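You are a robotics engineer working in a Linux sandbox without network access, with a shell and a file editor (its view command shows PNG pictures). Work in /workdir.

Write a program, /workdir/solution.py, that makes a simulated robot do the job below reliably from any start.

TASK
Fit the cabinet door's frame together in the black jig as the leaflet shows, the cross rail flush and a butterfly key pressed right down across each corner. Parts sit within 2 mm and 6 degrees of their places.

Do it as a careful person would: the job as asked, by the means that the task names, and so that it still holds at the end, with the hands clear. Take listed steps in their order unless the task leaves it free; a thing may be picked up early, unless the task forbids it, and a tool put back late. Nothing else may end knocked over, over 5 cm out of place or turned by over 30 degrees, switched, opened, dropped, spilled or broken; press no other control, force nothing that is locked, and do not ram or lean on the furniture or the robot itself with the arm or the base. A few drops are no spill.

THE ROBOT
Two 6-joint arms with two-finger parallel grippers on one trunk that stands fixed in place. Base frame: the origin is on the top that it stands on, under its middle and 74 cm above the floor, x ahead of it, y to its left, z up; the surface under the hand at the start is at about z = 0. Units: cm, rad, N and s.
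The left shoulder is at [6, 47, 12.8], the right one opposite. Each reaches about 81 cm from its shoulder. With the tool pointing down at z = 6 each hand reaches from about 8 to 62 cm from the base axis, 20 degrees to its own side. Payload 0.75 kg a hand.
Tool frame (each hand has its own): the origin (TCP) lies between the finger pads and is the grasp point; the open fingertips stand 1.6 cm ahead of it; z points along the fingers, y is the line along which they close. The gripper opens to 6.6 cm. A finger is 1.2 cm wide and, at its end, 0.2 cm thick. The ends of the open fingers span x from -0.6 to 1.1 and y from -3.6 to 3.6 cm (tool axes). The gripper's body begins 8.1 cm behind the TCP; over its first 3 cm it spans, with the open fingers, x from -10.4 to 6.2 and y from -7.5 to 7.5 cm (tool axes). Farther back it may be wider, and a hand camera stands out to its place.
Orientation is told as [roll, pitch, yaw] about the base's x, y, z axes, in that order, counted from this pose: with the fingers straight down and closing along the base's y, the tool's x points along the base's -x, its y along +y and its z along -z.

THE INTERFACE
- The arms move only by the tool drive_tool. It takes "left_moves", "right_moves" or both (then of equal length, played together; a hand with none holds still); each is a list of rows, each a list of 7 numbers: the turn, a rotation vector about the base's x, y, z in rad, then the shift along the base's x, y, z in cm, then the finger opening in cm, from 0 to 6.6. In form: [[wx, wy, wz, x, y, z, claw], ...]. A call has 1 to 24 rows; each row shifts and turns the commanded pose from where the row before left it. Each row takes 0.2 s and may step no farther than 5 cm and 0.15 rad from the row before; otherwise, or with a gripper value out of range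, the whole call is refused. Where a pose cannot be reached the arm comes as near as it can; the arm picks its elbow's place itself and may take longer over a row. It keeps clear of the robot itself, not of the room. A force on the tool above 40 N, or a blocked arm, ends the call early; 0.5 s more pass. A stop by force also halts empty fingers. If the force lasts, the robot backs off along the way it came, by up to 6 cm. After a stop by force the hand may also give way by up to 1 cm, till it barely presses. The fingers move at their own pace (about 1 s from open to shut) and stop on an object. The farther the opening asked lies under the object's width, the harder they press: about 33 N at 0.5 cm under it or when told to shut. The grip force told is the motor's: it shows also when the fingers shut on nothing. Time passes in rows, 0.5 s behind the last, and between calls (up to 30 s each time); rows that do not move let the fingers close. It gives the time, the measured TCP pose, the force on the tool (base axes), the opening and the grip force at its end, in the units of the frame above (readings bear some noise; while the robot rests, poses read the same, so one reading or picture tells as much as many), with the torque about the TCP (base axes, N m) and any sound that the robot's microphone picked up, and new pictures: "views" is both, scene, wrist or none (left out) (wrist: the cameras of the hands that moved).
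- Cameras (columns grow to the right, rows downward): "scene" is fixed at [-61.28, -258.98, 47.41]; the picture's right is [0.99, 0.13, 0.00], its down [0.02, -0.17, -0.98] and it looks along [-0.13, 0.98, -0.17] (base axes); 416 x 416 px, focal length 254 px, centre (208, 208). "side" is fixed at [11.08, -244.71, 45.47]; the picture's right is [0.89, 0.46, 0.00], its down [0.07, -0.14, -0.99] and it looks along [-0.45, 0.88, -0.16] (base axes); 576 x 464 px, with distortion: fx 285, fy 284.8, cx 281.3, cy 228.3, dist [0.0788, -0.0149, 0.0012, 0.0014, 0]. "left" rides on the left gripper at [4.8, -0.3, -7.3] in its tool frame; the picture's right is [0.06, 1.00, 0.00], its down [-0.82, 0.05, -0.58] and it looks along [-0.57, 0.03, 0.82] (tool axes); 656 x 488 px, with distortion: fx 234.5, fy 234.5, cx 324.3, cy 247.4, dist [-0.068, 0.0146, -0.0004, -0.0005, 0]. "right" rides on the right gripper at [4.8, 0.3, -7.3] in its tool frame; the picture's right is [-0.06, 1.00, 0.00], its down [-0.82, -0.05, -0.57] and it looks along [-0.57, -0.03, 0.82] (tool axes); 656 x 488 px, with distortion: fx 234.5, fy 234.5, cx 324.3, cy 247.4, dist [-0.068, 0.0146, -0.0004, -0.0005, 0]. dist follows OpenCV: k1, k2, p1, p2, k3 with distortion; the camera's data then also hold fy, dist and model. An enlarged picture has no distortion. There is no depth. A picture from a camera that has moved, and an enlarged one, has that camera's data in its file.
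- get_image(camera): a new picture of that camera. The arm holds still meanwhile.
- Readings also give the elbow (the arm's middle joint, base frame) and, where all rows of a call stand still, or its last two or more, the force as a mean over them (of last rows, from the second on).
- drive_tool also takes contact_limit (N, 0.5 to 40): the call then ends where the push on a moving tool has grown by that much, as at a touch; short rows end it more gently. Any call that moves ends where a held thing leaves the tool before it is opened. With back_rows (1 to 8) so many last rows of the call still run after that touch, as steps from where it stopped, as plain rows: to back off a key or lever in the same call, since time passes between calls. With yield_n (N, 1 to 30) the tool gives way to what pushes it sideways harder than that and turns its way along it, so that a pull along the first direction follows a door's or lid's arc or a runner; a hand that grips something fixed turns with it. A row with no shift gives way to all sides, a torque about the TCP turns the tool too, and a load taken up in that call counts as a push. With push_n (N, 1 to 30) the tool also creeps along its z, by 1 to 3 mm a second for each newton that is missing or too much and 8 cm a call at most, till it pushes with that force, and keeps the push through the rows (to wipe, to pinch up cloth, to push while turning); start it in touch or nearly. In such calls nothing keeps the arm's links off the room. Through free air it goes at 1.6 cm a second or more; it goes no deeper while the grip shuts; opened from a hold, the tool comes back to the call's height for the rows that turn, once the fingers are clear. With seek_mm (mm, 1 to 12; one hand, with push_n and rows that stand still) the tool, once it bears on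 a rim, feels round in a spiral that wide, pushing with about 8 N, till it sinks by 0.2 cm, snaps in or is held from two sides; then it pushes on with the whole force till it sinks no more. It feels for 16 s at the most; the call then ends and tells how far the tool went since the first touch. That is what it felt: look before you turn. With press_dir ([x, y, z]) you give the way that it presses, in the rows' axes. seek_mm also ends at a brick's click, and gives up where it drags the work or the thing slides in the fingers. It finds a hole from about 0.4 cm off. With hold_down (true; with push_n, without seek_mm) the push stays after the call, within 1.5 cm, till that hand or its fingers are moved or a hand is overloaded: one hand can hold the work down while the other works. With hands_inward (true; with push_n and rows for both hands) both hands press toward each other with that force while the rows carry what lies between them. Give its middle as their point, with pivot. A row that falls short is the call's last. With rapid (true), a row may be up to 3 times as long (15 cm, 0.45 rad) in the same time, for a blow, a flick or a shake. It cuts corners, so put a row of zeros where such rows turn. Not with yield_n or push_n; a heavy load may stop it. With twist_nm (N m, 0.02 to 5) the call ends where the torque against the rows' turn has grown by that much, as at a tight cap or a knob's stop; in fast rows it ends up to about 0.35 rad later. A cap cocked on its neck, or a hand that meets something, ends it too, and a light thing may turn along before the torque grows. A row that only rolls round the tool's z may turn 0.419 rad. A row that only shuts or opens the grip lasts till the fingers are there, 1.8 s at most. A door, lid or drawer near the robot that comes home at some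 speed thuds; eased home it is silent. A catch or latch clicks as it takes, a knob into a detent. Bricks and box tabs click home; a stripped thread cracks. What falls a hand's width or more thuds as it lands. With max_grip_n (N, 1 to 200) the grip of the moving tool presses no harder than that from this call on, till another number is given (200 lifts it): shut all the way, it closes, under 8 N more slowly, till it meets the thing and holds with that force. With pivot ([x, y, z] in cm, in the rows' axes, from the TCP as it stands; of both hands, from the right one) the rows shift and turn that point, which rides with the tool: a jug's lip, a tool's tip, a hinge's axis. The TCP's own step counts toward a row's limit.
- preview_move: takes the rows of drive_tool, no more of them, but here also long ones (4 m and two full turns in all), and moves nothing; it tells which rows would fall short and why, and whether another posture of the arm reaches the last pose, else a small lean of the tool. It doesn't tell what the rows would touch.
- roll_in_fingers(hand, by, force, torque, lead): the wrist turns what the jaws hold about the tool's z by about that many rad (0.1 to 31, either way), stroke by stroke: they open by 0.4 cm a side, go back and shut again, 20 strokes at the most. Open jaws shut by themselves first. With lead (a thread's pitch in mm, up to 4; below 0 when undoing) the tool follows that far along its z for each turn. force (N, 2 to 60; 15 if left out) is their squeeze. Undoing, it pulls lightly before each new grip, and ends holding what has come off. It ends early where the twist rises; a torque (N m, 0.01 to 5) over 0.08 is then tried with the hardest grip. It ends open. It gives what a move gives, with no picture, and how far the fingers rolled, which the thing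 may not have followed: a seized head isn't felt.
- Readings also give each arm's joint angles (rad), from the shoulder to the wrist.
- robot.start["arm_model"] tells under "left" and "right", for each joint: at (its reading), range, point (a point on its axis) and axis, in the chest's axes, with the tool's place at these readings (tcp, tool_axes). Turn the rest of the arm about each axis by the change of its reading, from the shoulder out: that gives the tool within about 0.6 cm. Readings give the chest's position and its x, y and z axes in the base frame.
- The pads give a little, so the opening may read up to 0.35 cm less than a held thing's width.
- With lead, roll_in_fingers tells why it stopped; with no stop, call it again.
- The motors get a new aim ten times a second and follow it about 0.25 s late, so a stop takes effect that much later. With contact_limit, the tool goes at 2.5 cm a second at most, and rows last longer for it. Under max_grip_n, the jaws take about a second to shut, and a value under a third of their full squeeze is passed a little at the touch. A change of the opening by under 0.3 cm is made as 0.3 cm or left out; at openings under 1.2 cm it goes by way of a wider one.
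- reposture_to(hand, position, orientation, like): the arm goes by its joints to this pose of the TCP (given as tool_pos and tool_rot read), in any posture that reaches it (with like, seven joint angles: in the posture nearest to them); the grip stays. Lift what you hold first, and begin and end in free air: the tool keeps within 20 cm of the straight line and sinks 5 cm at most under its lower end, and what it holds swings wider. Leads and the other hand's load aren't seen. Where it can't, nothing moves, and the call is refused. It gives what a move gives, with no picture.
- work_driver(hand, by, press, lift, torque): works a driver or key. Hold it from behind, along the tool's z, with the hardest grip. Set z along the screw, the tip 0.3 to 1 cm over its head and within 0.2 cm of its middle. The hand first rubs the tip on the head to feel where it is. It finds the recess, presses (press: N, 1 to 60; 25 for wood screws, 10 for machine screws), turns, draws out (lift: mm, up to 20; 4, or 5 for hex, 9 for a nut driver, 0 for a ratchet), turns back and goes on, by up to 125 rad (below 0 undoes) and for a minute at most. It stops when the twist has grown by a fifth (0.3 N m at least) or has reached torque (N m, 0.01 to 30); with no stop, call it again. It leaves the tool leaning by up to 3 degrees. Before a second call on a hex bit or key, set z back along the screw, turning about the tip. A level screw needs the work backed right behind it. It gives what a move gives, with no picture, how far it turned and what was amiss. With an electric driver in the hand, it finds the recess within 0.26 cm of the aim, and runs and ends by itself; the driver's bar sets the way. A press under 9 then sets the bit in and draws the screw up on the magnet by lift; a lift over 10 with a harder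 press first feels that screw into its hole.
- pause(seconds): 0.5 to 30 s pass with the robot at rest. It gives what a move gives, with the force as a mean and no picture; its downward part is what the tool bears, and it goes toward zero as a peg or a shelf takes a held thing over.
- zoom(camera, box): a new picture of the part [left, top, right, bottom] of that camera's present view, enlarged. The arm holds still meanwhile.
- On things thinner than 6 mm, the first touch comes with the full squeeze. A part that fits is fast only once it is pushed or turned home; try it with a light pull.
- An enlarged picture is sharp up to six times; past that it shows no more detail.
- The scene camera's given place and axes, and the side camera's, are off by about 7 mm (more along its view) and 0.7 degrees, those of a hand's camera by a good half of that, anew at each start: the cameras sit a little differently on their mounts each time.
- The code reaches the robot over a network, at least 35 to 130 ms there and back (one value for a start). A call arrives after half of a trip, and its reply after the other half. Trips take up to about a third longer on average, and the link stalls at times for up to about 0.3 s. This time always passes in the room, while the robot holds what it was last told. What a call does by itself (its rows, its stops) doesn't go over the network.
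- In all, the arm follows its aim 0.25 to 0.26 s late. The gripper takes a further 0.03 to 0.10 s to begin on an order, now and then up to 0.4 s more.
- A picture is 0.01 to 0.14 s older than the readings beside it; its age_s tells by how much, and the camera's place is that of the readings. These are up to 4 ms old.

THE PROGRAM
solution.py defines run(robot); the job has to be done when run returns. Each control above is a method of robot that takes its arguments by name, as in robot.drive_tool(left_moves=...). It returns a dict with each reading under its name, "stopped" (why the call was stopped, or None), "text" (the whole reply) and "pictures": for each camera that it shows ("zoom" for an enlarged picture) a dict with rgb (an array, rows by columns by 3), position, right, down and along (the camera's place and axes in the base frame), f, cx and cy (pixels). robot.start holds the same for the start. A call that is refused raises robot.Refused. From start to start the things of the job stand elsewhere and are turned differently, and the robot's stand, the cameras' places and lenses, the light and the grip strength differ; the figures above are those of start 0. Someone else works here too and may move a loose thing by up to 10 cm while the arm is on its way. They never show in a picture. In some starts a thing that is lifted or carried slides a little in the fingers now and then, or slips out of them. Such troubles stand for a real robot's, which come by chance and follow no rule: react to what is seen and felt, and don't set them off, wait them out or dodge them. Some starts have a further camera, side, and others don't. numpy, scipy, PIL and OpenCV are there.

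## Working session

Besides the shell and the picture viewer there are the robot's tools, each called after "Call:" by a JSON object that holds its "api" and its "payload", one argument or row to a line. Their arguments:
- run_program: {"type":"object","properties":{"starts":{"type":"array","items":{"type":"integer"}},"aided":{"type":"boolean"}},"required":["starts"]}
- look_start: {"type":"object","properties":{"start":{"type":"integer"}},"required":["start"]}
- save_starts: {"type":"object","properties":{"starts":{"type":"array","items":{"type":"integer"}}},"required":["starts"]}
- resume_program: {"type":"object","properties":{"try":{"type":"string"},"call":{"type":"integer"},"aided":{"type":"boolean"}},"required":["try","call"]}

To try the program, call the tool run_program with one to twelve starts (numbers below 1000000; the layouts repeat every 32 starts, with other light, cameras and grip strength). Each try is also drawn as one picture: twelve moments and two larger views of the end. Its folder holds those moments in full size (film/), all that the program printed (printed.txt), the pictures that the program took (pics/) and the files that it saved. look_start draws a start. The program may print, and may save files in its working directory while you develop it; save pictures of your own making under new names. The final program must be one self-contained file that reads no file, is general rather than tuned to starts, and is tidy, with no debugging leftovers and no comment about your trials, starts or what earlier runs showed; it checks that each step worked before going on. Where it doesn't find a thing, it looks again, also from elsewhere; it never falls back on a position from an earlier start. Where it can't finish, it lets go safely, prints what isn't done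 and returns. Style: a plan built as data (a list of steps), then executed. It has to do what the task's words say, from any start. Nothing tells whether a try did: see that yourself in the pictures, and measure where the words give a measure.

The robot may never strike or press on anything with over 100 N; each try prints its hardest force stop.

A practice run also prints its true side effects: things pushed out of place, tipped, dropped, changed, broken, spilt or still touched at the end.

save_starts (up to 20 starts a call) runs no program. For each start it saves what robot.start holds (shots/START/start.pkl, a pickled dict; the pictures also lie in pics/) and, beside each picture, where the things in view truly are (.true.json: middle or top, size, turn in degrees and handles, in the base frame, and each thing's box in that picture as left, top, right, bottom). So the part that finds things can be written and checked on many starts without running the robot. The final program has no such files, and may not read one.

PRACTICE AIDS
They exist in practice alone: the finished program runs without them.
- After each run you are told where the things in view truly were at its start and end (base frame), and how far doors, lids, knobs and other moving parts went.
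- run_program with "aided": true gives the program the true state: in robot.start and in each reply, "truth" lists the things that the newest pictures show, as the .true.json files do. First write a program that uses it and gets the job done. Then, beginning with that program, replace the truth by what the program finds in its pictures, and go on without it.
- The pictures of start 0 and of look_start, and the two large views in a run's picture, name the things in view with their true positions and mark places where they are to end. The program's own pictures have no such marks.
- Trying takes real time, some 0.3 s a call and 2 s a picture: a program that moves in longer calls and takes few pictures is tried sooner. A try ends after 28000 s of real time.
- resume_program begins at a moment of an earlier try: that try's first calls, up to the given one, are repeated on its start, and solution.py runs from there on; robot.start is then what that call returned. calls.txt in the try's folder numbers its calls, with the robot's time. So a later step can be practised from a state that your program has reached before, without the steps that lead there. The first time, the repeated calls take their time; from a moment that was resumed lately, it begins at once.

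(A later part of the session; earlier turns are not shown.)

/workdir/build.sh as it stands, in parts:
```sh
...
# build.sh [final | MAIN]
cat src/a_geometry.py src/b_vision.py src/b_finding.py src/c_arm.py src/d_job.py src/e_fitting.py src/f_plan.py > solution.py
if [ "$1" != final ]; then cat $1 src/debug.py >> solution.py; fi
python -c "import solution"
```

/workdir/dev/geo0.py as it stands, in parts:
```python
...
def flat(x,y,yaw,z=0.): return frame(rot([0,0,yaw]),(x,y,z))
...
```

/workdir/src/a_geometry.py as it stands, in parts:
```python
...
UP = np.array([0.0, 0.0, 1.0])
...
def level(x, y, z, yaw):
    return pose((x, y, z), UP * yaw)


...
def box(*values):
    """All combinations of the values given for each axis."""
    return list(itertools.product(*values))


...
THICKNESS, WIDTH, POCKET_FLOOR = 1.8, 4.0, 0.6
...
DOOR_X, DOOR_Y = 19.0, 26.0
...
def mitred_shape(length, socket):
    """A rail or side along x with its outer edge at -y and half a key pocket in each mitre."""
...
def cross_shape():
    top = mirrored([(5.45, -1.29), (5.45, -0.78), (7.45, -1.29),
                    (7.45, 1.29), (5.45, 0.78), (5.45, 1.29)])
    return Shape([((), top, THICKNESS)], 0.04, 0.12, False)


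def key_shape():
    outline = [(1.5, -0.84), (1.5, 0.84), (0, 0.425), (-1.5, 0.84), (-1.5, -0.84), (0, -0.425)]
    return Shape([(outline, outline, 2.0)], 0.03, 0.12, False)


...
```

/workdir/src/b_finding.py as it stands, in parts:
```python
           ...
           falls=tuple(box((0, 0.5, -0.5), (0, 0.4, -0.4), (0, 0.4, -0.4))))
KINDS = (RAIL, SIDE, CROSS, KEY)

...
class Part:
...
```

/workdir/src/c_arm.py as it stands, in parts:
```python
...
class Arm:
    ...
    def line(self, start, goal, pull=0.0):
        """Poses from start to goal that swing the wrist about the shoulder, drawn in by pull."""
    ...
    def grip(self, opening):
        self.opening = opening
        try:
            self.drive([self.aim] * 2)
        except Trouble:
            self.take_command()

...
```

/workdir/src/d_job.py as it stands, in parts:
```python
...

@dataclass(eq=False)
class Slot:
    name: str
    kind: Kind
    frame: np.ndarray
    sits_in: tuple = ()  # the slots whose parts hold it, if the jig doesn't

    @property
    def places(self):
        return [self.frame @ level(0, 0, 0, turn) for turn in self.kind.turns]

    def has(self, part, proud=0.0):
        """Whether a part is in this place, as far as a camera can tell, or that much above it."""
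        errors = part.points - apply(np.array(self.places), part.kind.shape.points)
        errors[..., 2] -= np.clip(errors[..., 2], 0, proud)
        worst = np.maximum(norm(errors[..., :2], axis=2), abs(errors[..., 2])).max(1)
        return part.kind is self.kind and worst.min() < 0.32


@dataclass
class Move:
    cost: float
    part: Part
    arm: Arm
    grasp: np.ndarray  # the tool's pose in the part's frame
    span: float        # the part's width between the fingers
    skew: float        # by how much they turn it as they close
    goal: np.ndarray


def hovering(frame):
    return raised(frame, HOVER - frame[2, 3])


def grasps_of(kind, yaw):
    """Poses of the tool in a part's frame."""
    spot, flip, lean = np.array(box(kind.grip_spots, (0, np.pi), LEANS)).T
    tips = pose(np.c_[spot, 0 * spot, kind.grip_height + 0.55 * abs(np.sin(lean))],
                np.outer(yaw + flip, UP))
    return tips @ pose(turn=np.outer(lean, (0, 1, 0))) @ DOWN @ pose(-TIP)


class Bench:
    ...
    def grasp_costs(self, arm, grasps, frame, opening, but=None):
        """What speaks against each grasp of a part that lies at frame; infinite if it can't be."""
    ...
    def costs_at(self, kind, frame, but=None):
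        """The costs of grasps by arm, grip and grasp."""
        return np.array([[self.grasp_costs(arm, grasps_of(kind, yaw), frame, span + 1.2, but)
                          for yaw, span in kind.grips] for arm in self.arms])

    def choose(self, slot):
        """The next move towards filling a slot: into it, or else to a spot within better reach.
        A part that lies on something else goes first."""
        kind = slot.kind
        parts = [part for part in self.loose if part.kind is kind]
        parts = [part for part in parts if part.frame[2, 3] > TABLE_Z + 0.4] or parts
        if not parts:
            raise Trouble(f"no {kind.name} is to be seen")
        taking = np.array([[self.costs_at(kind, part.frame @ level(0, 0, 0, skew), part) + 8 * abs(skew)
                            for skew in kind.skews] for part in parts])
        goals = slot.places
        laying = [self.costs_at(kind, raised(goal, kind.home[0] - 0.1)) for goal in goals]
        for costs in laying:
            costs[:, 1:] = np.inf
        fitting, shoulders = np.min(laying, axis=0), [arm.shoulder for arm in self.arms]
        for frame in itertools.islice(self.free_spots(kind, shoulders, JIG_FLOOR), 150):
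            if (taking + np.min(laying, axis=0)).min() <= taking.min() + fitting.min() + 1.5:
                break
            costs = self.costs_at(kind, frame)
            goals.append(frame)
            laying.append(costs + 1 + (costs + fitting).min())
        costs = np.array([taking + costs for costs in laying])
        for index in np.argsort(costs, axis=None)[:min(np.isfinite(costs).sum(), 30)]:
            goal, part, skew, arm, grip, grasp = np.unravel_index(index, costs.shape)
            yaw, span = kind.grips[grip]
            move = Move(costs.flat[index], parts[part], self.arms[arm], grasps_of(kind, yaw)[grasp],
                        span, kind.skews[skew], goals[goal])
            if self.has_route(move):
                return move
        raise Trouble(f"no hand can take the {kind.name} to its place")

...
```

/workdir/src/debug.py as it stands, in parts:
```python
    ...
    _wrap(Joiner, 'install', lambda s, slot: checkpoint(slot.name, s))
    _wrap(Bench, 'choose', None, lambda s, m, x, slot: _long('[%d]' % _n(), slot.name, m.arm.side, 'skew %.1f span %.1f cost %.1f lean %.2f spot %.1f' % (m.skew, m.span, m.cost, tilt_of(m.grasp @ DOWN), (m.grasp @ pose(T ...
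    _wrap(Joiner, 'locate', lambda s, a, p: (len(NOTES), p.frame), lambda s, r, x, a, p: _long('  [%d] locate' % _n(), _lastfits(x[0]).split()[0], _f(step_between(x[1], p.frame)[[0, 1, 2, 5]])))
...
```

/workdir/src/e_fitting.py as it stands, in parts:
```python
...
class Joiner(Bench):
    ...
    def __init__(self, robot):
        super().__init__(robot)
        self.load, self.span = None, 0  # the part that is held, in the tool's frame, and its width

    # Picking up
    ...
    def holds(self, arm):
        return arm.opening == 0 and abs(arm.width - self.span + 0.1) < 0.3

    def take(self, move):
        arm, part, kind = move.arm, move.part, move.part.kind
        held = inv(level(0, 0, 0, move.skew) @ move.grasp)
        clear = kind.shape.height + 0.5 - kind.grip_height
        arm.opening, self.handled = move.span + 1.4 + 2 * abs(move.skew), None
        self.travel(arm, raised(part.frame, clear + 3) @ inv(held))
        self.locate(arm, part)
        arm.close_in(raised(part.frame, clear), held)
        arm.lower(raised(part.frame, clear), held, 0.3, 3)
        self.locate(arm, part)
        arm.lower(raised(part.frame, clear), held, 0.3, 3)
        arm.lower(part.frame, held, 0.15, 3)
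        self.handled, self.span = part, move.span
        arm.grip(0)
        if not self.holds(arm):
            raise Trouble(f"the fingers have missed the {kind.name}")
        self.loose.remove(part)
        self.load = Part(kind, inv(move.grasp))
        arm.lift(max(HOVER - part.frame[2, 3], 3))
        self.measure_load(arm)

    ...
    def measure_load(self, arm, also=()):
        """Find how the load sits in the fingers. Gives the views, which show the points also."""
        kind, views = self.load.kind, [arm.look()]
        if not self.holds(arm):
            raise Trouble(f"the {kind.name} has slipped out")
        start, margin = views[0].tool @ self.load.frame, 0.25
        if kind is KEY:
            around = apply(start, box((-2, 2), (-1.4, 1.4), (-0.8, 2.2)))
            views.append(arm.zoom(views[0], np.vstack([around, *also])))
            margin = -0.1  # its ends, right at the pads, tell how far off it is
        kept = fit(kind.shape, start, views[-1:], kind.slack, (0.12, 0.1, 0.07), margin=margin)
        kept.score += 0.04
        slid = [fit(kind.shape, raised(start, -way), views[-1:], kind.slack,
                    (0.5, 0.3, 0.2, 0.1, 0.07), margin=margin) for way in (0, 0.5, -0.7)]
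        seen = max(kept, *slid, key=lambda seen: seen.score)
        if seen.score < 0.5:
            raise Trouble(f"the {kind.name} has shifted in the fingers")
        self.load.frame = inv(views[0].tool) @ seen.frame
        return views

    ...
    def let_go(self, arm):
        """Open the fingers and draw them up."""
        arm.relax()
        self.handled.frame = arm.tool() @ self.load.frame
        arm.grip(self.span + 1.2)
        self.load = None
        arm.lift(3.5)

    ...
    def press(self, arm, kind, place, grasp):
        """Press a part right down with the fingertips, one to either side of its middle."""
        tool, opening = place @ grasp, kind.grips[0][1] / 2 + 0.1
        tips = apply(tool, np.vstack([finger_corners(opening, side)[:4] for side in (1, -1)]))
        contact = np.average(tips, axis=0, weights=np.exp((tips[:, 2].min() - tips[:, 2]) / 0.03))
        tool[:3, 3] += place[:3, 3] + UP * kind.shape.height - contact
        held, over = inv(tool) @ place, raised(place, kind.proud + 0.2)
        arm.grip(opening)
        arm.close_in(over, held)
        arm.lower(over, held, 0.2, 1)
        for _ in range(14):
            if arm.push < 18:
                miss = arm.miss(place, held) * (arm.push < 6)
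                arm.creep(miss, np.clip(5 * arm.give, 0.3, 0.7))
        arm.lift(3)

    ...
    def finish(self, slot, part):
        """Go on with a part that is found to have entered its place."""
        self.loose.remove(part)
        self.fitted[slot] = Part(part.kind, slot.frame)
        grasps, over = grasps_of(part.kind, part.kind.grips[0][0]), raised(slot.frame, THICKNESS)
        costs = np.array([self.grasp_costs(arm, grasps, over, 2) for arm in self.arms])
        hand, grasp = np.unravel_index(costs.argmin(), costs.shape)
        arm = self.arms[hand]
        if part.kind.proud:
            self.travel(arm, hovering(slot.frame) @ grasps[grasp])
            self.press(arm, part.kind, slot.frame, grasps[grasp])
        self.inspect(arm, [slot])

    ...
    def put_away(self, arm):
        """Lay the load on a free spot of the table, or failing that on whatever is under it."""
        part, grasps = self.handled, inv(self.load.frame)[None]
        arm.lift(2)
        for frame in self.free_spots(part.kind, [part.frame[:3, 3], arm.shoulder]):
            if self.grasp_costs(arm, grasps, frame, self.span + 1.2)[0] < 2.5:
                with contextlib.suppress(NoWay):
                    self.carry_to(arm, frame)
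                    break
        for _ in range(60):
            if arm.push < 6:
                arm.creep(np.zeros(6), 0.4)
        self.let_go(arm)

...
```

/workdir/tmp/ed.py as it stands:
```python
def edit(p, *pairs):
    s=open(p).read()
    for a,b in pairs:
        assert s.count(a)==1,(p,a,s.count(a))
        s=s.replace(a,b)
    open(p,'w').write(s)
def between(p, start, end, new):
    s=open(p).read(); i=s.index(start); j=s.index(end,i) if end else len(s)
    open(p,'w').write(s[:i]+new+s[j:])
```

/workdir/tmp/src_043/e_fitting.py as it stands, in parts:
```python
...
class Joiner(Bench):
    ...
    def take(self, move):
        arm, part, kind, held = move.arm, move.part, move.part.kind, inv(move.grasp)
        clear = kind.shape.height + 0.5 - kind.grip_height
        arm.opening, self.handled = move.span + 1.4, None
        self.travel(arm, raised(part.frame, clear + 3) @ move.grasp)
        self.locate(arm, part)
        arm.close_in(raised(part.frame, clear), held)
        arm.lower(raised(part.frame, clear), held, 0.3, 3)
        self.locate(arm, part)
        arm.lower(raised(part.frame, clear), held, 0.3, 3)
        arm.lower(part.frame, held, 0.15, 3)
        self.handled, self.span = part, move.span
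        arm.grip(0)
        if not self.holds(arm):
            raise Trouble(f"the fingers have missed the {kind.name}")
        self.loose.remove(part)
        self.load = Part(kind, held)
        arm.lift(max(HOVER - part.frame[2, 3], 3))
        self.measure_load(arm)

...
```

```bash
cd /workdir && grep -v checkpoint runs/046_start2/long.txt | tail -75 | cut -c1-220; cat tmp/ov.py tmp/cl.py tmp/tr.py
```

```text
  [348] locate C0.81/265 -0.10 -0.04 -0.05 -0.00
  [357] load w 2.48 C0.73/173 C0.82/170 C0.84/170 C0.72/172 0.234 0.021 0.088 0.001 -0.026 0.005
  [359] load w 2.48 C0.93/170 C0.89/169 C0.88/169 C0.63/168 -0.045 0.009 -0.014 0.002 -0.003 -0.003
  [359] gauge J0.90/100 R1.00/82 R1.00/3 0.071 0.099 0.030 0.000 0.000 -0.010
  [375] settle True n 14 wig 0 1.1,0.1,15.4(2) 1.1,-0.3,13.5(3) 1.6,-0.3,10.6(2) 1.1,0.1,6.5(0) 1.2,0.1,3.9(0) 1.1,-0.1,0.9(0) 1.2,0.4,-0.6(1) 1.4,0.6,-0.7(4) 8 -5 -4 F 1 0 10
  [379] entered cross rail C0.84/239 C0.77/272 C0.79/270 -0.02 -0.07 -0.01 -0.03 0.03 -0.00 True
  [397] confirm cross rail True C0.88/508 C0.89/502 0.09 0.12 -0.07 0.045 0.014 -0.011
[397] far left key right skew 0.0 span 3.0 cost 0.0 lean 0.00 spot 0.0 
  [400] locate K0.93/122 -0.03 0.08 -0.03 0.00
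  [407] locate K0.99/122 -0.05 -0.02 -0.03 -0.00
  [418] load w 2.89 K0.62/122 K0.92/122 K0.89/122 K0.92/122 -0.044 -0.111 0.071 -0.000 -0.003 0.003
  [421] load w 2.89 K0.95/122 K0.94/122 K0.94/122 K0.93/122 -0.001 0.011 -0.138 0.002 -0.001 0.002
  [421] gauge J0.87/52 R0.99/189 S0.99/154 -0.004 0.019 0.034 0.000 0.000 -0.009
  [432] settle True n 9 wig 0 -0.1,-0.2,16.0(-0) 0.0,-0.5,14.0(0) -0.3,0.3,10.5(-0) -0.2,0.0,8.5(0) -0.8,-0.0,4.8(0) -0.8,-0.1,2.1(-0) -0.8,-0.1,1.6(1) -0.8,-0.7,1.6(4) -7 1 -5 F -1 -1 8
  [436] entered butterfly key K0.95/88 K0.97/89 K0.96/90 -0.04 0.10 0.30 -0.02 0.03 -0.00 True
  [451] confirm far left key True K0.85/165 K0.85/165 -0.02 -0.08 -0.06 -0.001 0.009 -0.010
[451] near left key right skew 0.0 span 3.0 cost 0.0 lean 0.00 spot 0.0 
  [454] locate K0.97/122 0.01 0.01 -0.11 0.00
  [459] locate K0.98/122 0.02 0.04 0.02 0.00
  [467] load w 2.89 K0.37/122 K0.94/122 K0.94/122 K0.26/107 0.031 -0.277 0.050 0.003 0.002 -0.001
  [471] load w 2.89 K0.98/122 K0.98/122 K0.96/122 K0.98/122 -0.000 0.005 -0.021 -0.009 -0.000 -0.002
  [471] gauge J0.74/61 R0.97/156 S0.99/162 0.098 0.034 0.075 0.000 0.000 -0.029
  [482] settle True n 9 wig 0 -0.1,-0.3,15.1(-0) -0.4,-0.1,12.4(0) 1.8,-0.4,11.0(1) 0.5,0.5,9.1(1) 0.7,-0.4,8.0(3) 0.9,-0.8,4.0(1) 0.9,-0.6,2.3(3) 1.2,-0.4,2.2(5) 3 -9 3 F 1 -1 13
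  [486] entered butterfly key K0.92/87 K0.92/88 K0.81/70 0.01 -0.07 0.15 0.00 -0.02 0.01 True
  [503] confirm cross rail False C0.87/486 C0.88/486 0.08 0.06 -0.11 0.053 0.022 -0.013
  [503] confirm near left key True K0.82/157 K0.82/157 0.12 0.02 -0.16 0.022 0.001 -0.006
  [507] confirm near left key True K0.92/163 K0.91/163 0.09 0.15 -0.13 0.002 0.008 -0.007
[507] far right key right skew 0.0 span 3.0 cost 0.2 lean 0.15 spot 0.0 
  [509] locate K0.97/122 -0.02 0.08 -0.08 0.03
  [515] locate K1.00/122 0.06 -0.01 -0.03 0.00
  [523] load w 2.89 K0.92/122 K0.88/122 K0.92/122 K0.33/122 -0.009 0.025 -0.073 0.001 0.008 -0.001
  [527] load w 2.89 K0.79/122 K0.75/122 K0.66/122 K0.80/122 -0.006 -0.002 0.003 0.002 0.006 -0.003
  [527] gauge J0.85/130 R1.00/123 S0.99/130 0.065 0.053 -0.021 0.000 0.000 -0.029
  [538] settle True n 9 wig 0 0.1,-0.4,15.5(0) -0.3,-0.2,13.1(-0) -0.5,-0.1,11.0(0) -0.1,-0.4,9.2(0) -0.6,0.4,8.3(3) -0.7,0.2,4.3(0) -0.6,0.2,2.0(-0) -0.8,0.3,1.5(4) 5 5 1 F 2 0 9
  [542] entered butterfly key K0.91/87 K0.83/92 K0.39/98 0.00 0.11 0.15 0.00 0.01 0.02 True
  [559] confirm far right key True K0.83/165 K0.83/165 -0.06 -0.03 -0.06 -0.015 -0.012 -0.002
[559] near right key right skew 0.0 span 3.0 cost 3.4 lean 0.45 spot 0.0 
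  [562] locate K0.80/70 -0.02 0.05 -0.05 -0.02
  [568] locate K0.90/70 0.05 0.02 -0.09 0.03
  [577] load w 2.89 K0.63/70 K0.74/70 K0.77/70 K0.80/70 0.009 -0.005 0.107 0.038 -0.001 0.014
  [580] load w 2.89 K0.90/70 K0.99/70 K1.00/70 K0.90/70 -0.035 -0.134 -0.189 -0.047 -0.001 0.001
  [580] gauge J1.00/57 R0.89/93 S0.92/106 0.045 0.043 -0.013 0.000 0.000 -0.039
  [593] settle True n 11 wig 0 0.0,0.4,15.5(-1) 0.1,0.0,14.2(0) 0.5,0.5,12.0(1) 0.4,-0.4,8.4(0) -0.2,-0.2,6.5(2) -0.4,-0.2,4.3(-0) -0.5,-0.2,2.5(-0) -0.2,-0.2,2.0(5) -5 2 2 F 2 0 8
  [597] entered butterfly key K0.93/70 K0.91/70 K0.89/70 -0.01 0.02 0.26 -0.02 0.03 0.01 True
  [613] confirm far rail True R0.89/449 R0.89/437 0.16 -0.09 -0.05 -0.004 -0.002 0.002
  [613] confirm near rail True R0.87/678 R0.87/678 -0.08 -0.03 0.03 0.012 0.000 -0.000
  [613] confirm left side True S0.90/325 S0.90/325 -0.05 -0.06 0.04 -0.013 -0.010 0.006
  [613] confirm right side True S0.77/392 S0.76/392 0.01 -0.07 -0.05 -0.017 0.018 -0.008
  [613] confirm cross rail False C0.87/486 C0.86/486 0.10 0.13 -0.11 0.035 0.024 0.001
  [613] confirm near left key True K0.90/182 K0.89/182 0.00 0.11 0.00 0.004 -0.000 -0.014
  [613] confirm far right key True K0.78/172 K0.78/172 -0.03 -0.04 -0.02 -0.008 -0.008 -0.003
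  [613] confirm near right key True K0.74/160 K0.75/160 0.08 0.02 -0.03 -0.014 -0.018 -0.006
  [617] confirm far rail True R0.84/640 R0.84/640 0.11 -0.07 0.01 -0.018 0.000 -0.001
  [617] confirm near rail True R0.92/487 R0.92/487 -0.03 -0.07 0.01 -0.015 -0.011 0.001
  [617] confirm left side True S0.81/433 S0.81/433 0.06 -0.08 0.00 -0.018 -0.003 0.003
  [617] confirm right side True S0.92/409 S0.93/409 -0.08 -0.03 0.00 0.007 0.001 -0.003
  [617] confirm cross rail True C0.84/588 C0.84/588 -0.15 0.03 -0.01 -0.005 0.009 0.011
  [617] confirm far left key True K0.89/169 K0.89/169 0.06 -0.14 -0.10 -0.012 0.006 0.005
  [617] confirm near left key True K0.88/163 K0.90/163 0.06 0.16 -0.13 0.006 0.011 -0.009
  [617] confirm far right key True K0.82/165 K0.82/165 -0.04 -0.01 -0.07 -0.003 0.001 -0.009
  [621] confirm far rail True R0.92/574 R0.92/574 0.13 -0.07 -0.02 -0.010 0.000 0.002
  [621] confirm near rail True R0.88/676 R0.88/676 -0.08 -0.03 0.04 0.014 0.001 -0.000
  [621] confirm left side True S0.83/401 S0.83/399 0.02 -0.05 0.08 -0.008 -0.009 0.003
  [621] confirm right side True S0.78/412 S0.79/414 -0.00 -0.05 -0.02 -0.013 0.010 -0.008
  [621] confirm cross rail True C0.76/577 C0.85/565 0.09 0.15 0.01 0.049 0.008 -0.002
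  [621] confirm near left key True K0.90/168 K0.90/168 0.02 0.12 -0.00 0.012 0.003 -0.011
  [621] confirm near right key True K0.84/161 K0.84/161 0.08 0.03 -0.02 -0.012 -0.014 -0.019
  [625] confirm far rail True R0.88/612 R0.88/611 0.10 -0.08 -0.01 -0.016 0.001 -0.000
  [625] confirm near rail True R0.93/466 R0.94/466 -0.04 -0.05 0.02 0.003 0.000 0.001
  [625] confirm left side True S0.80/433 S0.80/433 0.03 -0.11 -0.03 -0.016 -0.006 0.004
  [625] confirm right side True S0.94/276 S0.94/276 -0.12 -0.06 0.00 -0.011 0.003 -0.001
  [625] confirm cross rail True C0.82/588 C0.82/588 0.09 -0.00 -0.01 -0.026 -0.001 0.003
  [625] confirm far left key True K0.96/164 K0.96/164 0.08 -0.13 -0.07 -0.015 -0.008 0.006
  [625] confirm near left key True K0.88/170 K0.87/170 0.06 0.14 -0.09 0.001 0.007 -0.014
  [625] confirm far right key True K0.87/171 K0.89/176 -0.09 0.06 -0.14 -0.005 0.002 -0.009
"""ov.py RUN first_call last_call [scale] [cols]: pictures with fits drawn"""
import sys; sys.path[:0]=['tmp']
from lg import *; import solution as S, cv2
L=load(sys.argv[1]); a,b=int(sys.argv[2]),int(sys.argv[3]); sc=float(sys.argv[4]) if len(sys.argv)>4 else 1; cols=int(sys.argv[5]) if len(sys.argv)>5 else 3
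F={}
for n in L['notes']:
    if n[0]=='fit':
        for d in n[3]:
            if a<=d['n']<=b: F.setdefault(d['n'],[d,{}])[1][n[1],tuple((n[7][:2,3]/4).round())]=n
ims=[]
for k in sorted(L['file']):
    if not a<=k<=b: continue
    if k not in F: im=np.array(Image.open(L['file'][k]).convert('RGB')); txt=''
    else:
        d,fs=F[k]; v=thaw(S,L,d); im=v.rgb.copy(); txt=''
        for (name,_),n in fs.items():
            sh=getattr(S,name); sh=getattr(sh,'shape',sh)
            im=draw(S,v,sh,n[7],n[6],im,(0,255,0) if n[8]>.65 else (255,0,0)); txt+=' %s%.2f'%(name[0],n[8])
        for sd in (1,-1):
            for u in v.project(S.apply(v.tool,S.finger_corners(v.width,sd)[:4])): cv2.circle(im,tuple(u.round().astype(int)),1,(255,0,255),-1)
    im=cv2.resize(im,None,fx=656/max(im.shape[1],im.shape[0]*656/488),fy=656/max(im.shape[1],im.shape[0]*656/488),interpolation=cv2.INTER_AREA)
    cv2.putText(im,str(k)+txt,(5,22),0,.7,(255,255,0),2); ims.append(im)
mont(ims,min(cols,len(ims)),'tmp/a.png',sc)
"""cl.py RUN a b: call list"""
import sys; sys.path[:0]=['tmp']
from lg import *
L=load(sys.argv[1]); a,b=int(sys.argv[2]),int(sys.argv[3])
for i,(n,kw,r) in enumerate(L['log']):
    k=i+1+L.get('first',0)
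    if a<=k<=b:
        sd='left' if 'left_moves' in kw or kw.get('hand')=='left' or kw.get('camera')=='left' else 'right'
        if n=='drive_tool':
            m=np.array(kw[sd+'_moves']); print(k,sd[0],len(m),'d',m[:,3:6].sum(0).round(2),'p',np.round(r[sd+'_tool_pos'],2),'r',np.round(np.array(r[sd+'_tool_rot'])*1000).astype(int),'F',np.round(r[sd+'_contact_force'],1),'w',r[sd+'_grip_width'],r['stopped'] or '',{x:y for x,y in kw.items() if 'moves' not in x} or '')
        else: print(k,n)
"""tr.py RUN [word]: changes of the true state"""
import sys; sys.path[:0]=['tmp']
from lg import *
L=load(sys.argv[1]); w=sys.argv[2] if len(sys.argv)>2 else ''; seen=set()
for i,r in enumerate([L['start']]+[r for _,_,r in L['log']]):
    t=r.get('truth')
    if not t: continue
    for x in (t['things'] if isinstance(t,dict) else t):
        k=(x['name'],tuple(x['centre']))
        if k not in seen and w in x['name'] and ('maple' in x['name'] or 'walnut' in x['name']) and 'guide' not in x['name']:
            seen.add(k); print(i+L.get('first',0),{a:b for a,b in x.items() if a not in ('box','boxes','box_px','size')} if len(sys.argv)>3 else (x['name'],x['centre'],[v for a,v in x.items() if 'turn' in a or 'yaw' in a or 'tilt' in a]))
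```

```bash
cd /workdir && python tmp/cl.py 046_start7 622 640; python tmp/cl.py 046_start7 690 700; python tmp/tr.py 046_start7 key | tail -8; python tmp/ov.py 046_start7 625 695 0.8 3
```

```text
622 get_image
623 r 24 d [ -4.77 -25.12  -7.05] p [ 20.54 -46.86  12.13] r [  14  448 -223] F [1.2 1.3 2.8] w 5.2  
624 r 5 d [ 0.12  0.05 -5.11] p [ 20.51 -46.87   7.06] r [   9  454 -232] F [ 0.3 -0.1  2.3] w 5.2  
625 get_image
626 r 2 d [-0.1   0.27 -0.83] p [ 20.56 -46.64   6.23] r [  11  452 -238] F [ 1.4 -1.9  3.4] w 5.2  
627 r 2 d [-0.12  0.02 -1.  ] p [ 20.44 -46.59   5.23] r [  10  452 -242] F [ 0.9 -1.7  2.9] w 5.2  
628 r 2 d [-0.44  0.   -0.39] p [ 20.02 -46.53   4.88] r [   4  472 -248] F [ 1.  -1.3  3.7] w 5.2  
629 r 2 d [ 0.15 -0.04 -0.4 ] p [ 20.16 -46.57   4.42] r [   0  468 -255] F [ 1.  -0.2  2.6] w 5.2  
630 r 2 d [ 0.02  0.02 -0.23] p [ 20.16 -46.59   4.18] r [  -2  469 -255] F [ 1.3 -0.3  3.4] w 5.2  
631 get_image
632 r 2 d [ 0.05  0.05 -0.4 ] p [ 20.23 -46.59   3.72] r [   4  463 -244] F [ 0.9 -0.6  4.4] w 5.2  
633 r 2 d [ 0.02  0.02 -0.4 ] p [ 20.23 -46.56   3.4 ] r [   5  461 -246] F [ 0.8 -0.8  2.8] w 5.2  
634 r 2 d [-0.06  0.02 -0.4 ] p [ 20.24 -46.47   2.97] r [   5  461 -244] F [ 1.  -2.1  4. ] w 5.2  
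635 r 2 d [-0.03 -0.09 -0.18] p [ 20.11 -46.49   2.86] r [   5  464 -244] F [ 0.8 -0.6  2. ] w 5.2  
636 r 2 d [ 0.09  0.   -0.11] p [ 20.11 -46.47   2.68] r [   4  466 -246] F [-0.5 -1.   2.5] w 5.2  
637 r 2 d [0. 0. 0.] p [ 20.15 -46.45   2.64] r [   7  464 -242] F [2.1 0.4 0.8] w 3.29  
638 reposture_to
639 r 2 d [0. 0. 0.] p [ 19.65 -46.43   3.32] r [   5  482 -239] F [ 0.4 -0.2 -4.1] w 4.49  
640 r 7 d [0.18 0.1  6.41] p [ 19.8  -46.46   9.64] r [   7  480 -236] F [-1.4  0.2 -5. ] w 4.49  
690 r 2 d [ 0.07 -0.01 -0.3 ] p [ 19.55 -46.31   4.24] r [ -35  429 -227] F [ 1.2 -0.4  4.9] w 5.17  
691 r 2 d [-0.06 -0.   -0.12] p [ 19.45 -46.32   4.14] r [ -33  429 -225] F [1.5 0.5 3. ] w 5.17  
692 get_image
693 r 2 d [ 0.12  0.01 -0.4 ] p [ 19.65 -46.28   3.79] r [ -32  424 -222] F [ 1.2 -1.3  3.6] w 5.17  
694 r 2 d [-0.2  -0.04 -0.39] p [ 19.41 -46.26   3.41] r [ -33  438 -222] F [-0.6 -1.1  3.1] w 5.17  
695 r 2 d [ 0.13 -0.02 -0.4 ] p [ 19.65 -46.29   2.98] r [ -33  426 -220] F [ 2.2 -1.3  3.8] w 5.17  
696 r 2 d [-0.12 -0.02 -0.21] p [ 19.37 -46.3    2.78] r [ -35  428 -220] F [ 1.2 -1.   3. ] w 5.17  
697 r 2 d [ 0.32 -0.01  0.  ] p [ 19.48 -46.33   2.68] r [ -35  422 -218] F [-0.3 -1.2  2.8] w 5.17  
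698 r 2 d [0. 0. 0.] p [ 19.51 -46.33   2.66] r [ -33  421 -218] F [ 2.9 -0.9  1.1] w 3.29  
699 reposture_to
700 r 2 d [0. 0. 0.] p [ 19.02 -46.34   3.35] r [ -36  440 -216] F [-1.3  1.1 -3.3] w 4.49  
597 ('walnut butterfly key', [43.3, -15.7, 4.0], [43.0, 0])
598 ('walnut butterfly key', [43.3, -15.8, 3.6], [44.0, 0])
600 ('walnut butterfly key', [43.3, -15.8, 3.1], [43.0, 0])
637 ('walnut butterfly key', [19.3, -46.1, 1.0], [51.0, 0])
638 ('walnut butterfly key', [18.8, -46.0, 1.7], [51.0, 1])
639 ('walnut butterfly key', [18.7, -46.0, 1.0], [53.0, 0])
699 ('walnut butterfly key', [18.1, -46.0, 1.6], [53.0, 1])
700 ('walnut butterfly key', [18.0, -46.2, 1.0], [56.0, 0])
```

```bash
cd /workdir && grep -l "held thing left\|slipped" runs/*/printed.txt runs/*/long.txt 2>/dev/null; grep -h "held thing left\|slipped" runs/*/printed.txt | cut -c1-200; ls runs | wc -l; grep -B8 -A6 "held thing left" runs/046_start9/long.txt | grep -v checkpoint | cut -c1-260; grep -B8 -A6 "held thing left" runs/046_start2/long.txt | grep -v checkpoint| cut -c1-260
```

```text
runs/034_start0/printed.txt
runs/034_start2/printed.txt
runs/037_start1/printed.txt
runs/037_start2/printed.txt
runs/039_start0/printed.txt
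runs/046_start2/printed.txt
runs/046_start9/printed.txt
runs/034_start2/long.txt
runs/037_start1/long.txt
runs/037_start2/long.txt
runs/039_start0/long.txt
runs/046_start2/long.txt
runs/046_start9/long.txt
  [234] STOPPED stopped in row 14 (right hand): the held thing left the tool; the commanded pose is now the measured one
l13/2 l10/2 s14/0 s18/0   [261] STOPPED stopped in row 5 (left hand): the held thing left the tool; the commanded pose is now the measured one
Setback in 'fit the cross rail': the left arm was stopped (stopped in row 5 (left hand): the held thing left the tool; the commanded pose is now the measured one)
s17/2 s18/4 [347] Setback in 'fit the cross rail': the left arm was stopped (stopped in row 11 (left hand): the held thing left 
[513] Setback in 'free the hands': the right arm was stopped (stopped in row 9 (right hand): the held thing left the
l13/1 l8/0 s15/1 s16/1 [260] Setback in 'fit the cross rail': the left arm was stopped (stopped in row 6 (left hand): the held thing left t
l10/0 l10/0 s11/0 s18/2 [256] Setback in 'fit the cross rail': the left arm was stopped (stopped in row 6 (left hand): the held thing left t
l11/0 l12/0 s10/0 [210] Setback in 'fit the left side': the left arm was stopped (stopped in row 14 (left hand): the held thing left t
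78
  [164] locate S1.00/203 -0.00 -0.02 -0.03 -0.00
  [172] load w 3.92 S0.87/158 S0.88/158 S0.88/158 S0.89/159 -0.009 -0.048 0.041 -0.002 -0.001 0.001
  [174] load w 3.92 S0.99/158 S0.79/155 S0.99/158 S0.78/155 -0.007 0.008 -0.004 -0.001 0.002 -0.000
  [186] settle True n 10 wig 0 1.3,-0.2,10.6(0) 0.2,-0.1,9.8(1) -0.1,-0.1,9.1(1) 0.7,-0.2,6.8(1) -1.4,1.2,2.3(0) -0.0,0.7,0.0(0) 0.1,0.6,-0.3(2) 0.1,0.6,-0.3(4) 3 0 -4 F 2 3 9
[189] left side left skew 0.0 span 4.0 cost 0.0 lean 0.00 spot 0.0 
  [194] locate S1.00/214 0.03 0.06 0.03 0.00
  [200] locate S1.00/208 0.02 0.01 0.01 -0.00
  [209] load w 3.92 S0.42/168 S1.00/170 S1.00/170 S1.00/170 -0.234 -0.122 0.121 0.003 0.009 -0.004
  [210] STOPPED stopped in row 14 (left hand): the held thing left the tool; the commanded pose is now the measured one
[210] Setback in 'fit the left side': the left arm was stopped (stopped in row 14 (left hand): the held thing left t
  [257] entered short side S0.19/521 S0.18/528 S0.23/550 -0.10 -0.06 0.83 -0.04 -0.02 -0.01 False
  [257] entered short side S0.27/440 S0.28/467 S0.22/486 -0.03 0.12 0.55 0.10 0.03 -0.00 False
  [257] search short side -4 8 4 cpu 6 -6.8 5.3 1.8 t0.01 | 3.3 -43.0 -1.4 t0.00
[257] survey sscbbbb tall 2 cal [12, 6]
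  [210] gauge J0.98/54 0.060 0.033 0.012 0.001 0.002 0.001
  [230] settle True n 18 wig 2 0.2,0.6,12.4(2) 0.1,0.7,10.4(3) 0.3,0.7,8.1(4) 0.5,0.3,6.5*(-1) 0.3,0.6,5.2(4) 0.5,0.1,3.2*(0) 0.8,0.3,1.2(1) 0.8,0.4,0.1(5) 24 -5 3 F 2 2 9
  [238] confirm right side True S0.81/495 S0.81/495 -0.10 -0.06 -0.06 -0.008 0.009 -0.001
[238] cross rail left skew 0.0 span 2.6 cost 1.2 lean 0.15 spot 0.0 RELAY -21 25 -2
  [243] locate C0.93/269 -0.07 0.07 -0.02 -0.00
  [249] locate C0.91/267 0.04 -0.00 -0.02 -0.00
  [256] STOPPED stopped in row 6 (left hand): the held thing left the tool; the commanded pose is now the measured one
[256] Setback in 'fit the cross rail': the left arm was stopped (stopped in row 6 (left hand): the held thing left t
  [303] entered cross rail C0.00/0 C0.00/0 C0.00/0 0.00 0.00 0.00 0.00 0.00 0.00 False
  [303] search cross rail 8 38 4 cpu 7 8.1 36.9 -1.6 t0.01
[303] survey cbbbb tall 2 cal [6, 14]
```

```bash
cd /workdir && cat tmp/ed.py && cat > tmp/e47.py <<'EOF'
import sys; sys.path[:0]=['tmp']
from ed import *
between('src/b_finding.py','@dataclass(eq=False)\nclass Kind:','KINDS = (', '''@dataclass
class Grip:
    yaw: float   # of the hand against the part
    span: float  # the part's width between the fingers
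    slack: tuple = (0.4, 0.1, 0.4, 0.012, 0.08, 0.012)  # how it may shift and turn there
    cost: float = 0


@dataclass(eq=False)
class Kind:
    name: str
    shape: Shape
    count: int
    approach: tuple               # the stations on its way in, as (y, z) from its place
    grips: tuple                  # the first serves to fit it, the others only to lay it elsewhere
    grip_spots: tuple = (0,)      # where along it the fingers may hold it
    grip_height: float = 0.45     # of the fingertips over its underside
    turns: tuple = (0,)           # the turns about the vertical that leave it the same
    tight_way: float = np.pi / 2  # the direction in which its fit is the closest
    home: tuple = (0.18, 0.3)     # how far over its place it may be let go, at first and at last
    proud: float = 0              # how far it may stand out for a press to take it home
    falls: tuple = tuple(box([0], (0, 0.1, -0.1, 0.22, -0.22), [0]))  # its turns after a fall


LOOSELY = (0.3, 0.3, 0.4, 0.1, 0.1, 0.1)
RAIL = Kind("long rail", mitred_shape(DOOR_Y, True), 2, ((0, 1.35),), (Grip(0, WIDTH),),
            grip_spots=(-1.3, 1.3, -3, 3, -5, 5))
# A side comes in from outside, just over the stops, so that its mitres push the rails into line.
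SIDE = Kind("short side", mitred_shape(DOOR_X, False), 2, ((-0.35, 2.15), (-0.35, 1.5), (0, 1.35)),
            (Grip(0, WIDTH),), grip_spots=(0, -1.5, 1.5, -3, 3))
CROSS = Kind("cross rail", cross_shape(), 1, ((0, 2.15),), (Grip(0, 2.58),),
             grip_spots=(0, -1.5, 1.5, -3, 3), turns=(0, np.pi), tight_way=0, home=(0.18, 0.7),
             proud=1.1)
KEY = Kind("butterfly key", key_shape(), 4, ((0, 1.55),),
           (Grip(np.pi / 2, 3.0, (0.1, 0.4, 0.4, 0.15, 0.012, 0.03)), Grip(0, 1.35, LOOSELY, 0.4),
            Grip(np.pi / 2 + 0.5, 3.4, LOOSELY, 2), Grip(np.pi / 2 - 0.5, 3.4, LOOSELY, 2)),
           grip_height=1.1, turns=(0, np.pi), tight_way=0, home=(0.7, 0.8), proud=0.65,
           falls=tuple(box((0, 0.5, -0.5), (0, 0.4, -0.4), (0, 0.4, -0.4))))
''')
edit('src/d_job.py',
('''    grasp: np.ndarray  # the tool's pose in the part's frame
    span: float        # the part's width between the fingers
    skew: float        # by how much they turn it as they close
''','''    grip: Grip
    grasp: np.ndarray  # the tool's pose in the part's frame
'''),
('''        errors[..., 2] -= np.clip(errors[..., 2], 0, proud)
''','''        errors[..., 2] -= np.clip(errors[..., 2], -0.2, proud)
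'''),
('''def grasps_of(kind, yaw):''','''def grasps_of(kind, grip):'''),
('''np.outer(yaw + flip, UP))''','''np.outer(grip.yaw + flip, UP))'''),
('''        return np.array([[self.grasp_costs(arm, grasps_of(kind, yaw), frame, span + 1.2, but)
                          for yaw, span in kind.grips] for arm in self.arms])
''','''        return np.array([[self.grasp_costs(arm, grasps_of(kind, grip), frame, grip.span + 1.2, but)
                          + grip.cost for grip in kind.grips] for arm in self.arms])
'''),
('''        taking = np.array([[self.costs_at(kind, part.frame @ level(0, 0, 0, skew), part) + 8 * abs(skew)
                            for skew in kind.skews] for part in parts])
''','''        taking = np.array([self.costs_at(kind, part.frame, part) for part in parts])
'''),
('''            goal, part, skew, arm, grip, grasp = np.unravel_index(index, costs.shape)
            yaw, span = kind.grips[grip]
            move = Move(costs.flat[index], parts[part], self.arms[arm], grasps_of(kind, yaw)[grasp],
                        span, kind.skews[skew], goals[goal])
''','''            goal, part, arm, grip, grasp = np.unravel_index(index, costs.shape)
            move = Move(costs.flat[index], parts[part], self.arms[arm], kind.grips[grip],
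                        grasps_of(kind, kind.grips[grip])[grasp], goals[goal])
'''))
edit('src/e_fitting.py',
('''        self.load, self.span = None, 0  # the part that is held, in the tool's frame, and its width
''','''        self.load, self.grip = None, None  # the part that is held, in the tool's frame, and how
'''),
('abs(arm.width - self.span + 0.1)','abs(arm.width - self.grip.span + 0.1)'),
('''        held = inv(level(0, 0, 0, move.skew) @ move.grasp)
        clear = kind.shape.height + 0.5 - kind.grip_height
        arm.opening, self.handled = move.span + 1.4 + 2 * abs(move.skew), None
''','''        held, clear = inv(move.grasp), kind.shape.height + 0.5 - kind.grip_height
        arm.opening, self.handled = move.grip.span + 1.4, None
'''),
('''        self.handled, self.span = part, move.span
        arm.grip(0)
        if not self.holds(arm):
            raise''','''        self.handled, self.grip = part, move.grip
        arm.grip(0)
        if not self.holds(arm):
            arm.grip(move.grip.span + 1.4)
            raise'''),
('self.load = Part(kind, inv(move.grasp))','self.load = Part(kind, held)'),
('views[-1:], kind.slack, (0.12','views[-1:], self.grip.slack, (0.12'),
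('views[-1:], kind.slack,\n','views[-1:], self.grip.slack,\n'),
('arm.grip(self.span + 1.2)','arm.grip(self.grip.span + 1.2)'),
('kind.grips[0][1] / 2','kind.grips[0].span / 2'),
('grasps_of(part.kind, part.kind.grips[0][0])','grasps_of(part.kind, part.kind.grips[0])'),
('frame, self.span + 1.2)','frame, self.grip.span + 1.2)'))
edit('src/debug.py',("'skew %.1f span %.1f cost %.1f lean %.2f spot %.1f' % (m.skew, m.span, m.cost,","'span %.1f cost %.1f lean %.2f spot %.1f' % (m.grip.span, m.cost,"))
EOF
python tmp/e47.py && ./build.sh && grep -n "span\|skew" src/*.py tmp/p1.py | grep -v "^src/debug"; cat tmp/p1.py
```

```text
def edit(p, *pairs):
    s=open(p).read()
    for a,b in pairs:
        assert s.count(a)==1,(p,a,s.count(a))
        s=s.replace(a,b)
    open(p,'w').write(s)
def between(p, start, end, new):
    s=open(p).read(); i=s.index(start); j=s.index(end,i) if end else len(s)
    open(p,'w').write(s[:i]+new+s[j:])
src/b_finding.py:8:    span: float  # the part's width between the fingers
src/d_job.py:216:        return np.array([[self.grasp_costs(arm, grasps_of(kind, grip), frame, grip.span + 1.2, but)
src/e_fitting.py:24:        return arm.opening == 0 and abs(arm.width - self.grip.span + 0.1) < 0.3
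src/e_fitting.py:29:        arm.opening, self.handled = move.grip.span + 1.4, None
src/e_fitting.py:40:            arm.grip(move.grip.span + 1.4)
src/e_fitting.py:126:        arm.grip(self.grip.span + 1.2)
src/e_fitting.py:152:        tool, opening = place @ grasp, kind.grips[0].span / 2 + 0.1
src/e_fitting.py:252:            if self.grasp_costs(arm, grasps, frame, self.grip.span + 1.2)[0] < 2.5:
tmp/p1.py:28:            room=S.gap_to(S.placed_blocks(S.ROBOT_BLOCKS,m.arm.origin),S.apply(S.raised(m.part.frame@S.level(0,0,0,m.skew)@m.grasp,np.array([0,5.7])),S.OPEN_HAND)).min()
tmp/p1.py:29:            out.append('%s%s%.1f%s'%('' if fin else '~' if m.goal[2,3]<-1 else '^',m.arm.side[0].upper(),m.cost,'/'*int(round(lean/.15))+'s'*(m.skew!=0)+'w'*(m.span<2)+('(%.1f)'%room if room<0.3 else '')))
import sys; sys.path[:0]=['tmp']
from lg import *; import solution as S, json, glob, time
nm={'long maple rail':S.RAIL,'short maple side':S.SIDE,'walnut cross rail':S.CROSS,'walnut butterfly key':S.KEY}
def bench(s):
    R=type('R',(),dict(start=pickle.load(open(f'shots/{s}/start.pkl','rb'))))
    n={}
    for f in glob.glob(f'shots/{s}/pics/*.true.json'):
        for t in json.load(open(f))['things']: n[t['name'],tuple(t['centre'])]=t
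    T=list(n.values()); sl=[t for t in T if 'new sanding' in t['name']]; lf=([t for t in T if 'door leaflet' in t['name']]+[0])[0] or dict(centre=np.array(sl[0]['centre'])+(30,-50,0),yaw=-90)
    j=np.array(sl[0]['centre'][:2])+(5,-48.5) if sl else np.array(lf['centre'][:2])-(25,0)
    J=S.level(*j,1.2,0); B=S.inv(J); b=S.Bench(R)
    for a in b.arms: a.base=B
    wedge = S.block([(x, y, z) for x, z in ((-1, 0), (12.5, 27), (20, 0)) for y in (-22.5, 22.5)])
    b.fixed=[*S.FURNITURE,wedge@S.inv(B@S.level(*lf['centre'][:2],0,np.radians(lf['yaw']+90))@S.pose((-9.65,0,0))),S.upright(S.circle(3.2),0,8)@S.inv(S.level(-5,48.5,-1.2,0))]
    b.loose=[S.Part(nm[t['name']],B@S.level(*t['centre'][:2],0,np.radians(t['yaw']))) for t in T if t['name'] in nm]
    return b,j
SANDER=[S.block(S.box((-8,13),(55,78),(-1.2,7.6)))]
if __name__=='__main__':
  for s in map(int,sys.argv[1:]):
    b,j=bench(s); out=[]; t=time.time(); sg=9
    for slot in S.SLOTS:
        if not [p for p in b.loose if p.kind is slot.kind]: out.append('none'); continue
        for k in range(3):
            try: m=b.choose(slot)
            except S.Trouble: out.append('FAIL'); b.loose.remove([p for p in b.loose if p.kind is slot.kind][0]); break
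            lean=S.tilt_of(m.grasp@S.DOWN); fin=slot.has(S.Part(slot.kind,m.goal))
            sg=min(sg,S.gap_to(SANDER,S.apply(m.part.frame@m.grasp,S.hand_points(5))).min())
            room=S.gap_to(S.placed_blocks(S.ROBOT_BLOCKS,m.arm.origin),S.apply(S.raised(m.part.frame@S.level(0,0,0,m.skew)@m.grasp,np.array([0,5.7])),S.OPEN_HAND)).min()
            out.append('%s%s%.1f%s'%('' if fin else '~' if m.goal[2,3]<-1 else '^',m.arm.side[0].upper(),m.cost,'/'*int(round(lean/.15))+'s'*(m.skew!=0)+'w'*(m.span<2)+('(%.1f)'%room if room<0.3 else '')))
            m.part.frame=m.goal
            if fin: b.loose.remove(m.part); b.fitted[slot]=m.part; break
    print(s,j.round(),'%.0fs'%(time.time()-t),'sander %.1f'%sg,' '.join(out),flush=True)
```

```bash
cd /workdir && sed -i "s/@S.level(0,0,0,m.skew)//; s/'s'\*(m.skew!=0)+'w'\*(m.span<2)/'s'*(m.grip.span==3.4)+'w'*(m.grip.span<2)/" tmp/p1.py && (python tmp/p1.py 7 15 16 17 18 19 20 21 22 & python tmp/p1.py 23 24 25 26 27 28 29 30 31; wait)
```

```text
23 [32.  2.] 10s sander 5.6 L0.4/ L0.3 ~R1.0 L0.0 R0.0 L0.0 ~R1.0 L0.0 ~R1.0 L0.0 R0.0 none
24 [36.  0.] 14s sander 5.8 L1.2// L0.3 ~R1.0 L0.0 R0.0 L0.4/ ~R1.0 L0.0 ~R1.0 L0.0 R0.0 R0.0
25 [36. -5.] 17s sander 6.0 ~L1.8 R0.5/ L0.4/ ~R1.0 L0.0 R0.0 ~L1.0 R0.0 ~R1.8 L0.8 R1.2/ R0.0 R0.0
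26 [31.  0.] 13s sander 3.7 L0.5/ L0.3 ~R1.0 L0.0 R0.0 L0.0 ~R1.0 L0.0 ~R1.0 L0.0 R0.0 none
7 [36. -5.] 60s sander 7.3 ~L1.7 R0.5/ L0.4/ ~R1.0 L0.0 R0.0 ~L1.0 R0.0 ~R1.7 L0.7 R1.2/ R0.0 ~R6.6///s R0.0
27 [36.  0.] 10s sander 9.0 L1.2// L0.3 L0.0 R0.0 L0.4/ ~R1.0 L0.0 ~R1.0 L0.0 none none
15 [31.  0.] 11s sander 4.1 L0.5/ L0.3 ~R1.0 L0.0 R0.0 L0.0 ~R1.0 L0.0 ~R1.0 L0.0 none none
28 [36.  0.] 15s sander 5.3 L1.2// L0.3 ~R1.0 L0.0 R0.0 L0.4/ ~R1.0 L0.0 ~R1.0 L0.0 R0.0 ~R2.3/w(0.3) R0.0
16 [31.  0.] 13s sander 5.5 L0.5/ L0.3 L0.2/ R0.0 L0.2/ ~R1.0 L0.0 ~R1.0 L0.0 R0.0 none
29 [31.  9.] 12s sander 9.0 L0.3 FAIL ~R1.0 L0.0 R0.0 L0.0 ~R1.0 L0.0 ~R1.0 L0.0 R0.8 none
30 [37. -2.] 12s sander 9.0 L1.8// FAIL ~R1.0 L0.0 R0.0 L1.1/ ~R1.3 L0.3 ~R1.0 L0.0 R0.0 none
31 [30. -7.] 11s sander 3.6 L1.6// L0.4/ R0.8/ R0.0 ~L1.0 R0.0 R0.9// R0.2/ R0.0 R0.7//
17 [36. -5.] 55s sander 2.0 ~L1.7 R0.5/ L0.4/ ~R1.0 L0.0 R0.0 ~L1.2/ R0.0 ~R1.8 L0.8 R1.2/ ~R3.4///w R0.0 none
18 [36.  0.] 8s sander 6.3 L1.2// L0.3 L0.2/ R0.0 L0.4/ ~R1.0 L0.0 ~R1.7// L0.0 none none
19 [ 36. -10.] 13s sander 9.0 ~L1.5 R0.3 ~L1.5 R0.3 R0.6/ R0.0 ~L1.0 R0.0 R1.2// R0.0 R0.0 R0.2/
20 [ 36. -15.] 12s sander 5.6 ~L1.5 R0.3 ~L1.5 R0.3 R0.0 R0.0 ~L1.0 R0.0 R0.4/ R0.0 R0.0 R0.2/
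21 [31.  0.] 9s sander 9.0 L0.5/ L0.3 ~R1.0 L0.0 R0.0 L0.0 ~R1.0 L0.0 ~R1.0 L0.0 none none
22 [26. -4.] 9s sander 5.4 L0.7/ L0.3 R1.3/ R0.0 L0.4/ R1.0// R0.3/ R0.0 R0.0
```

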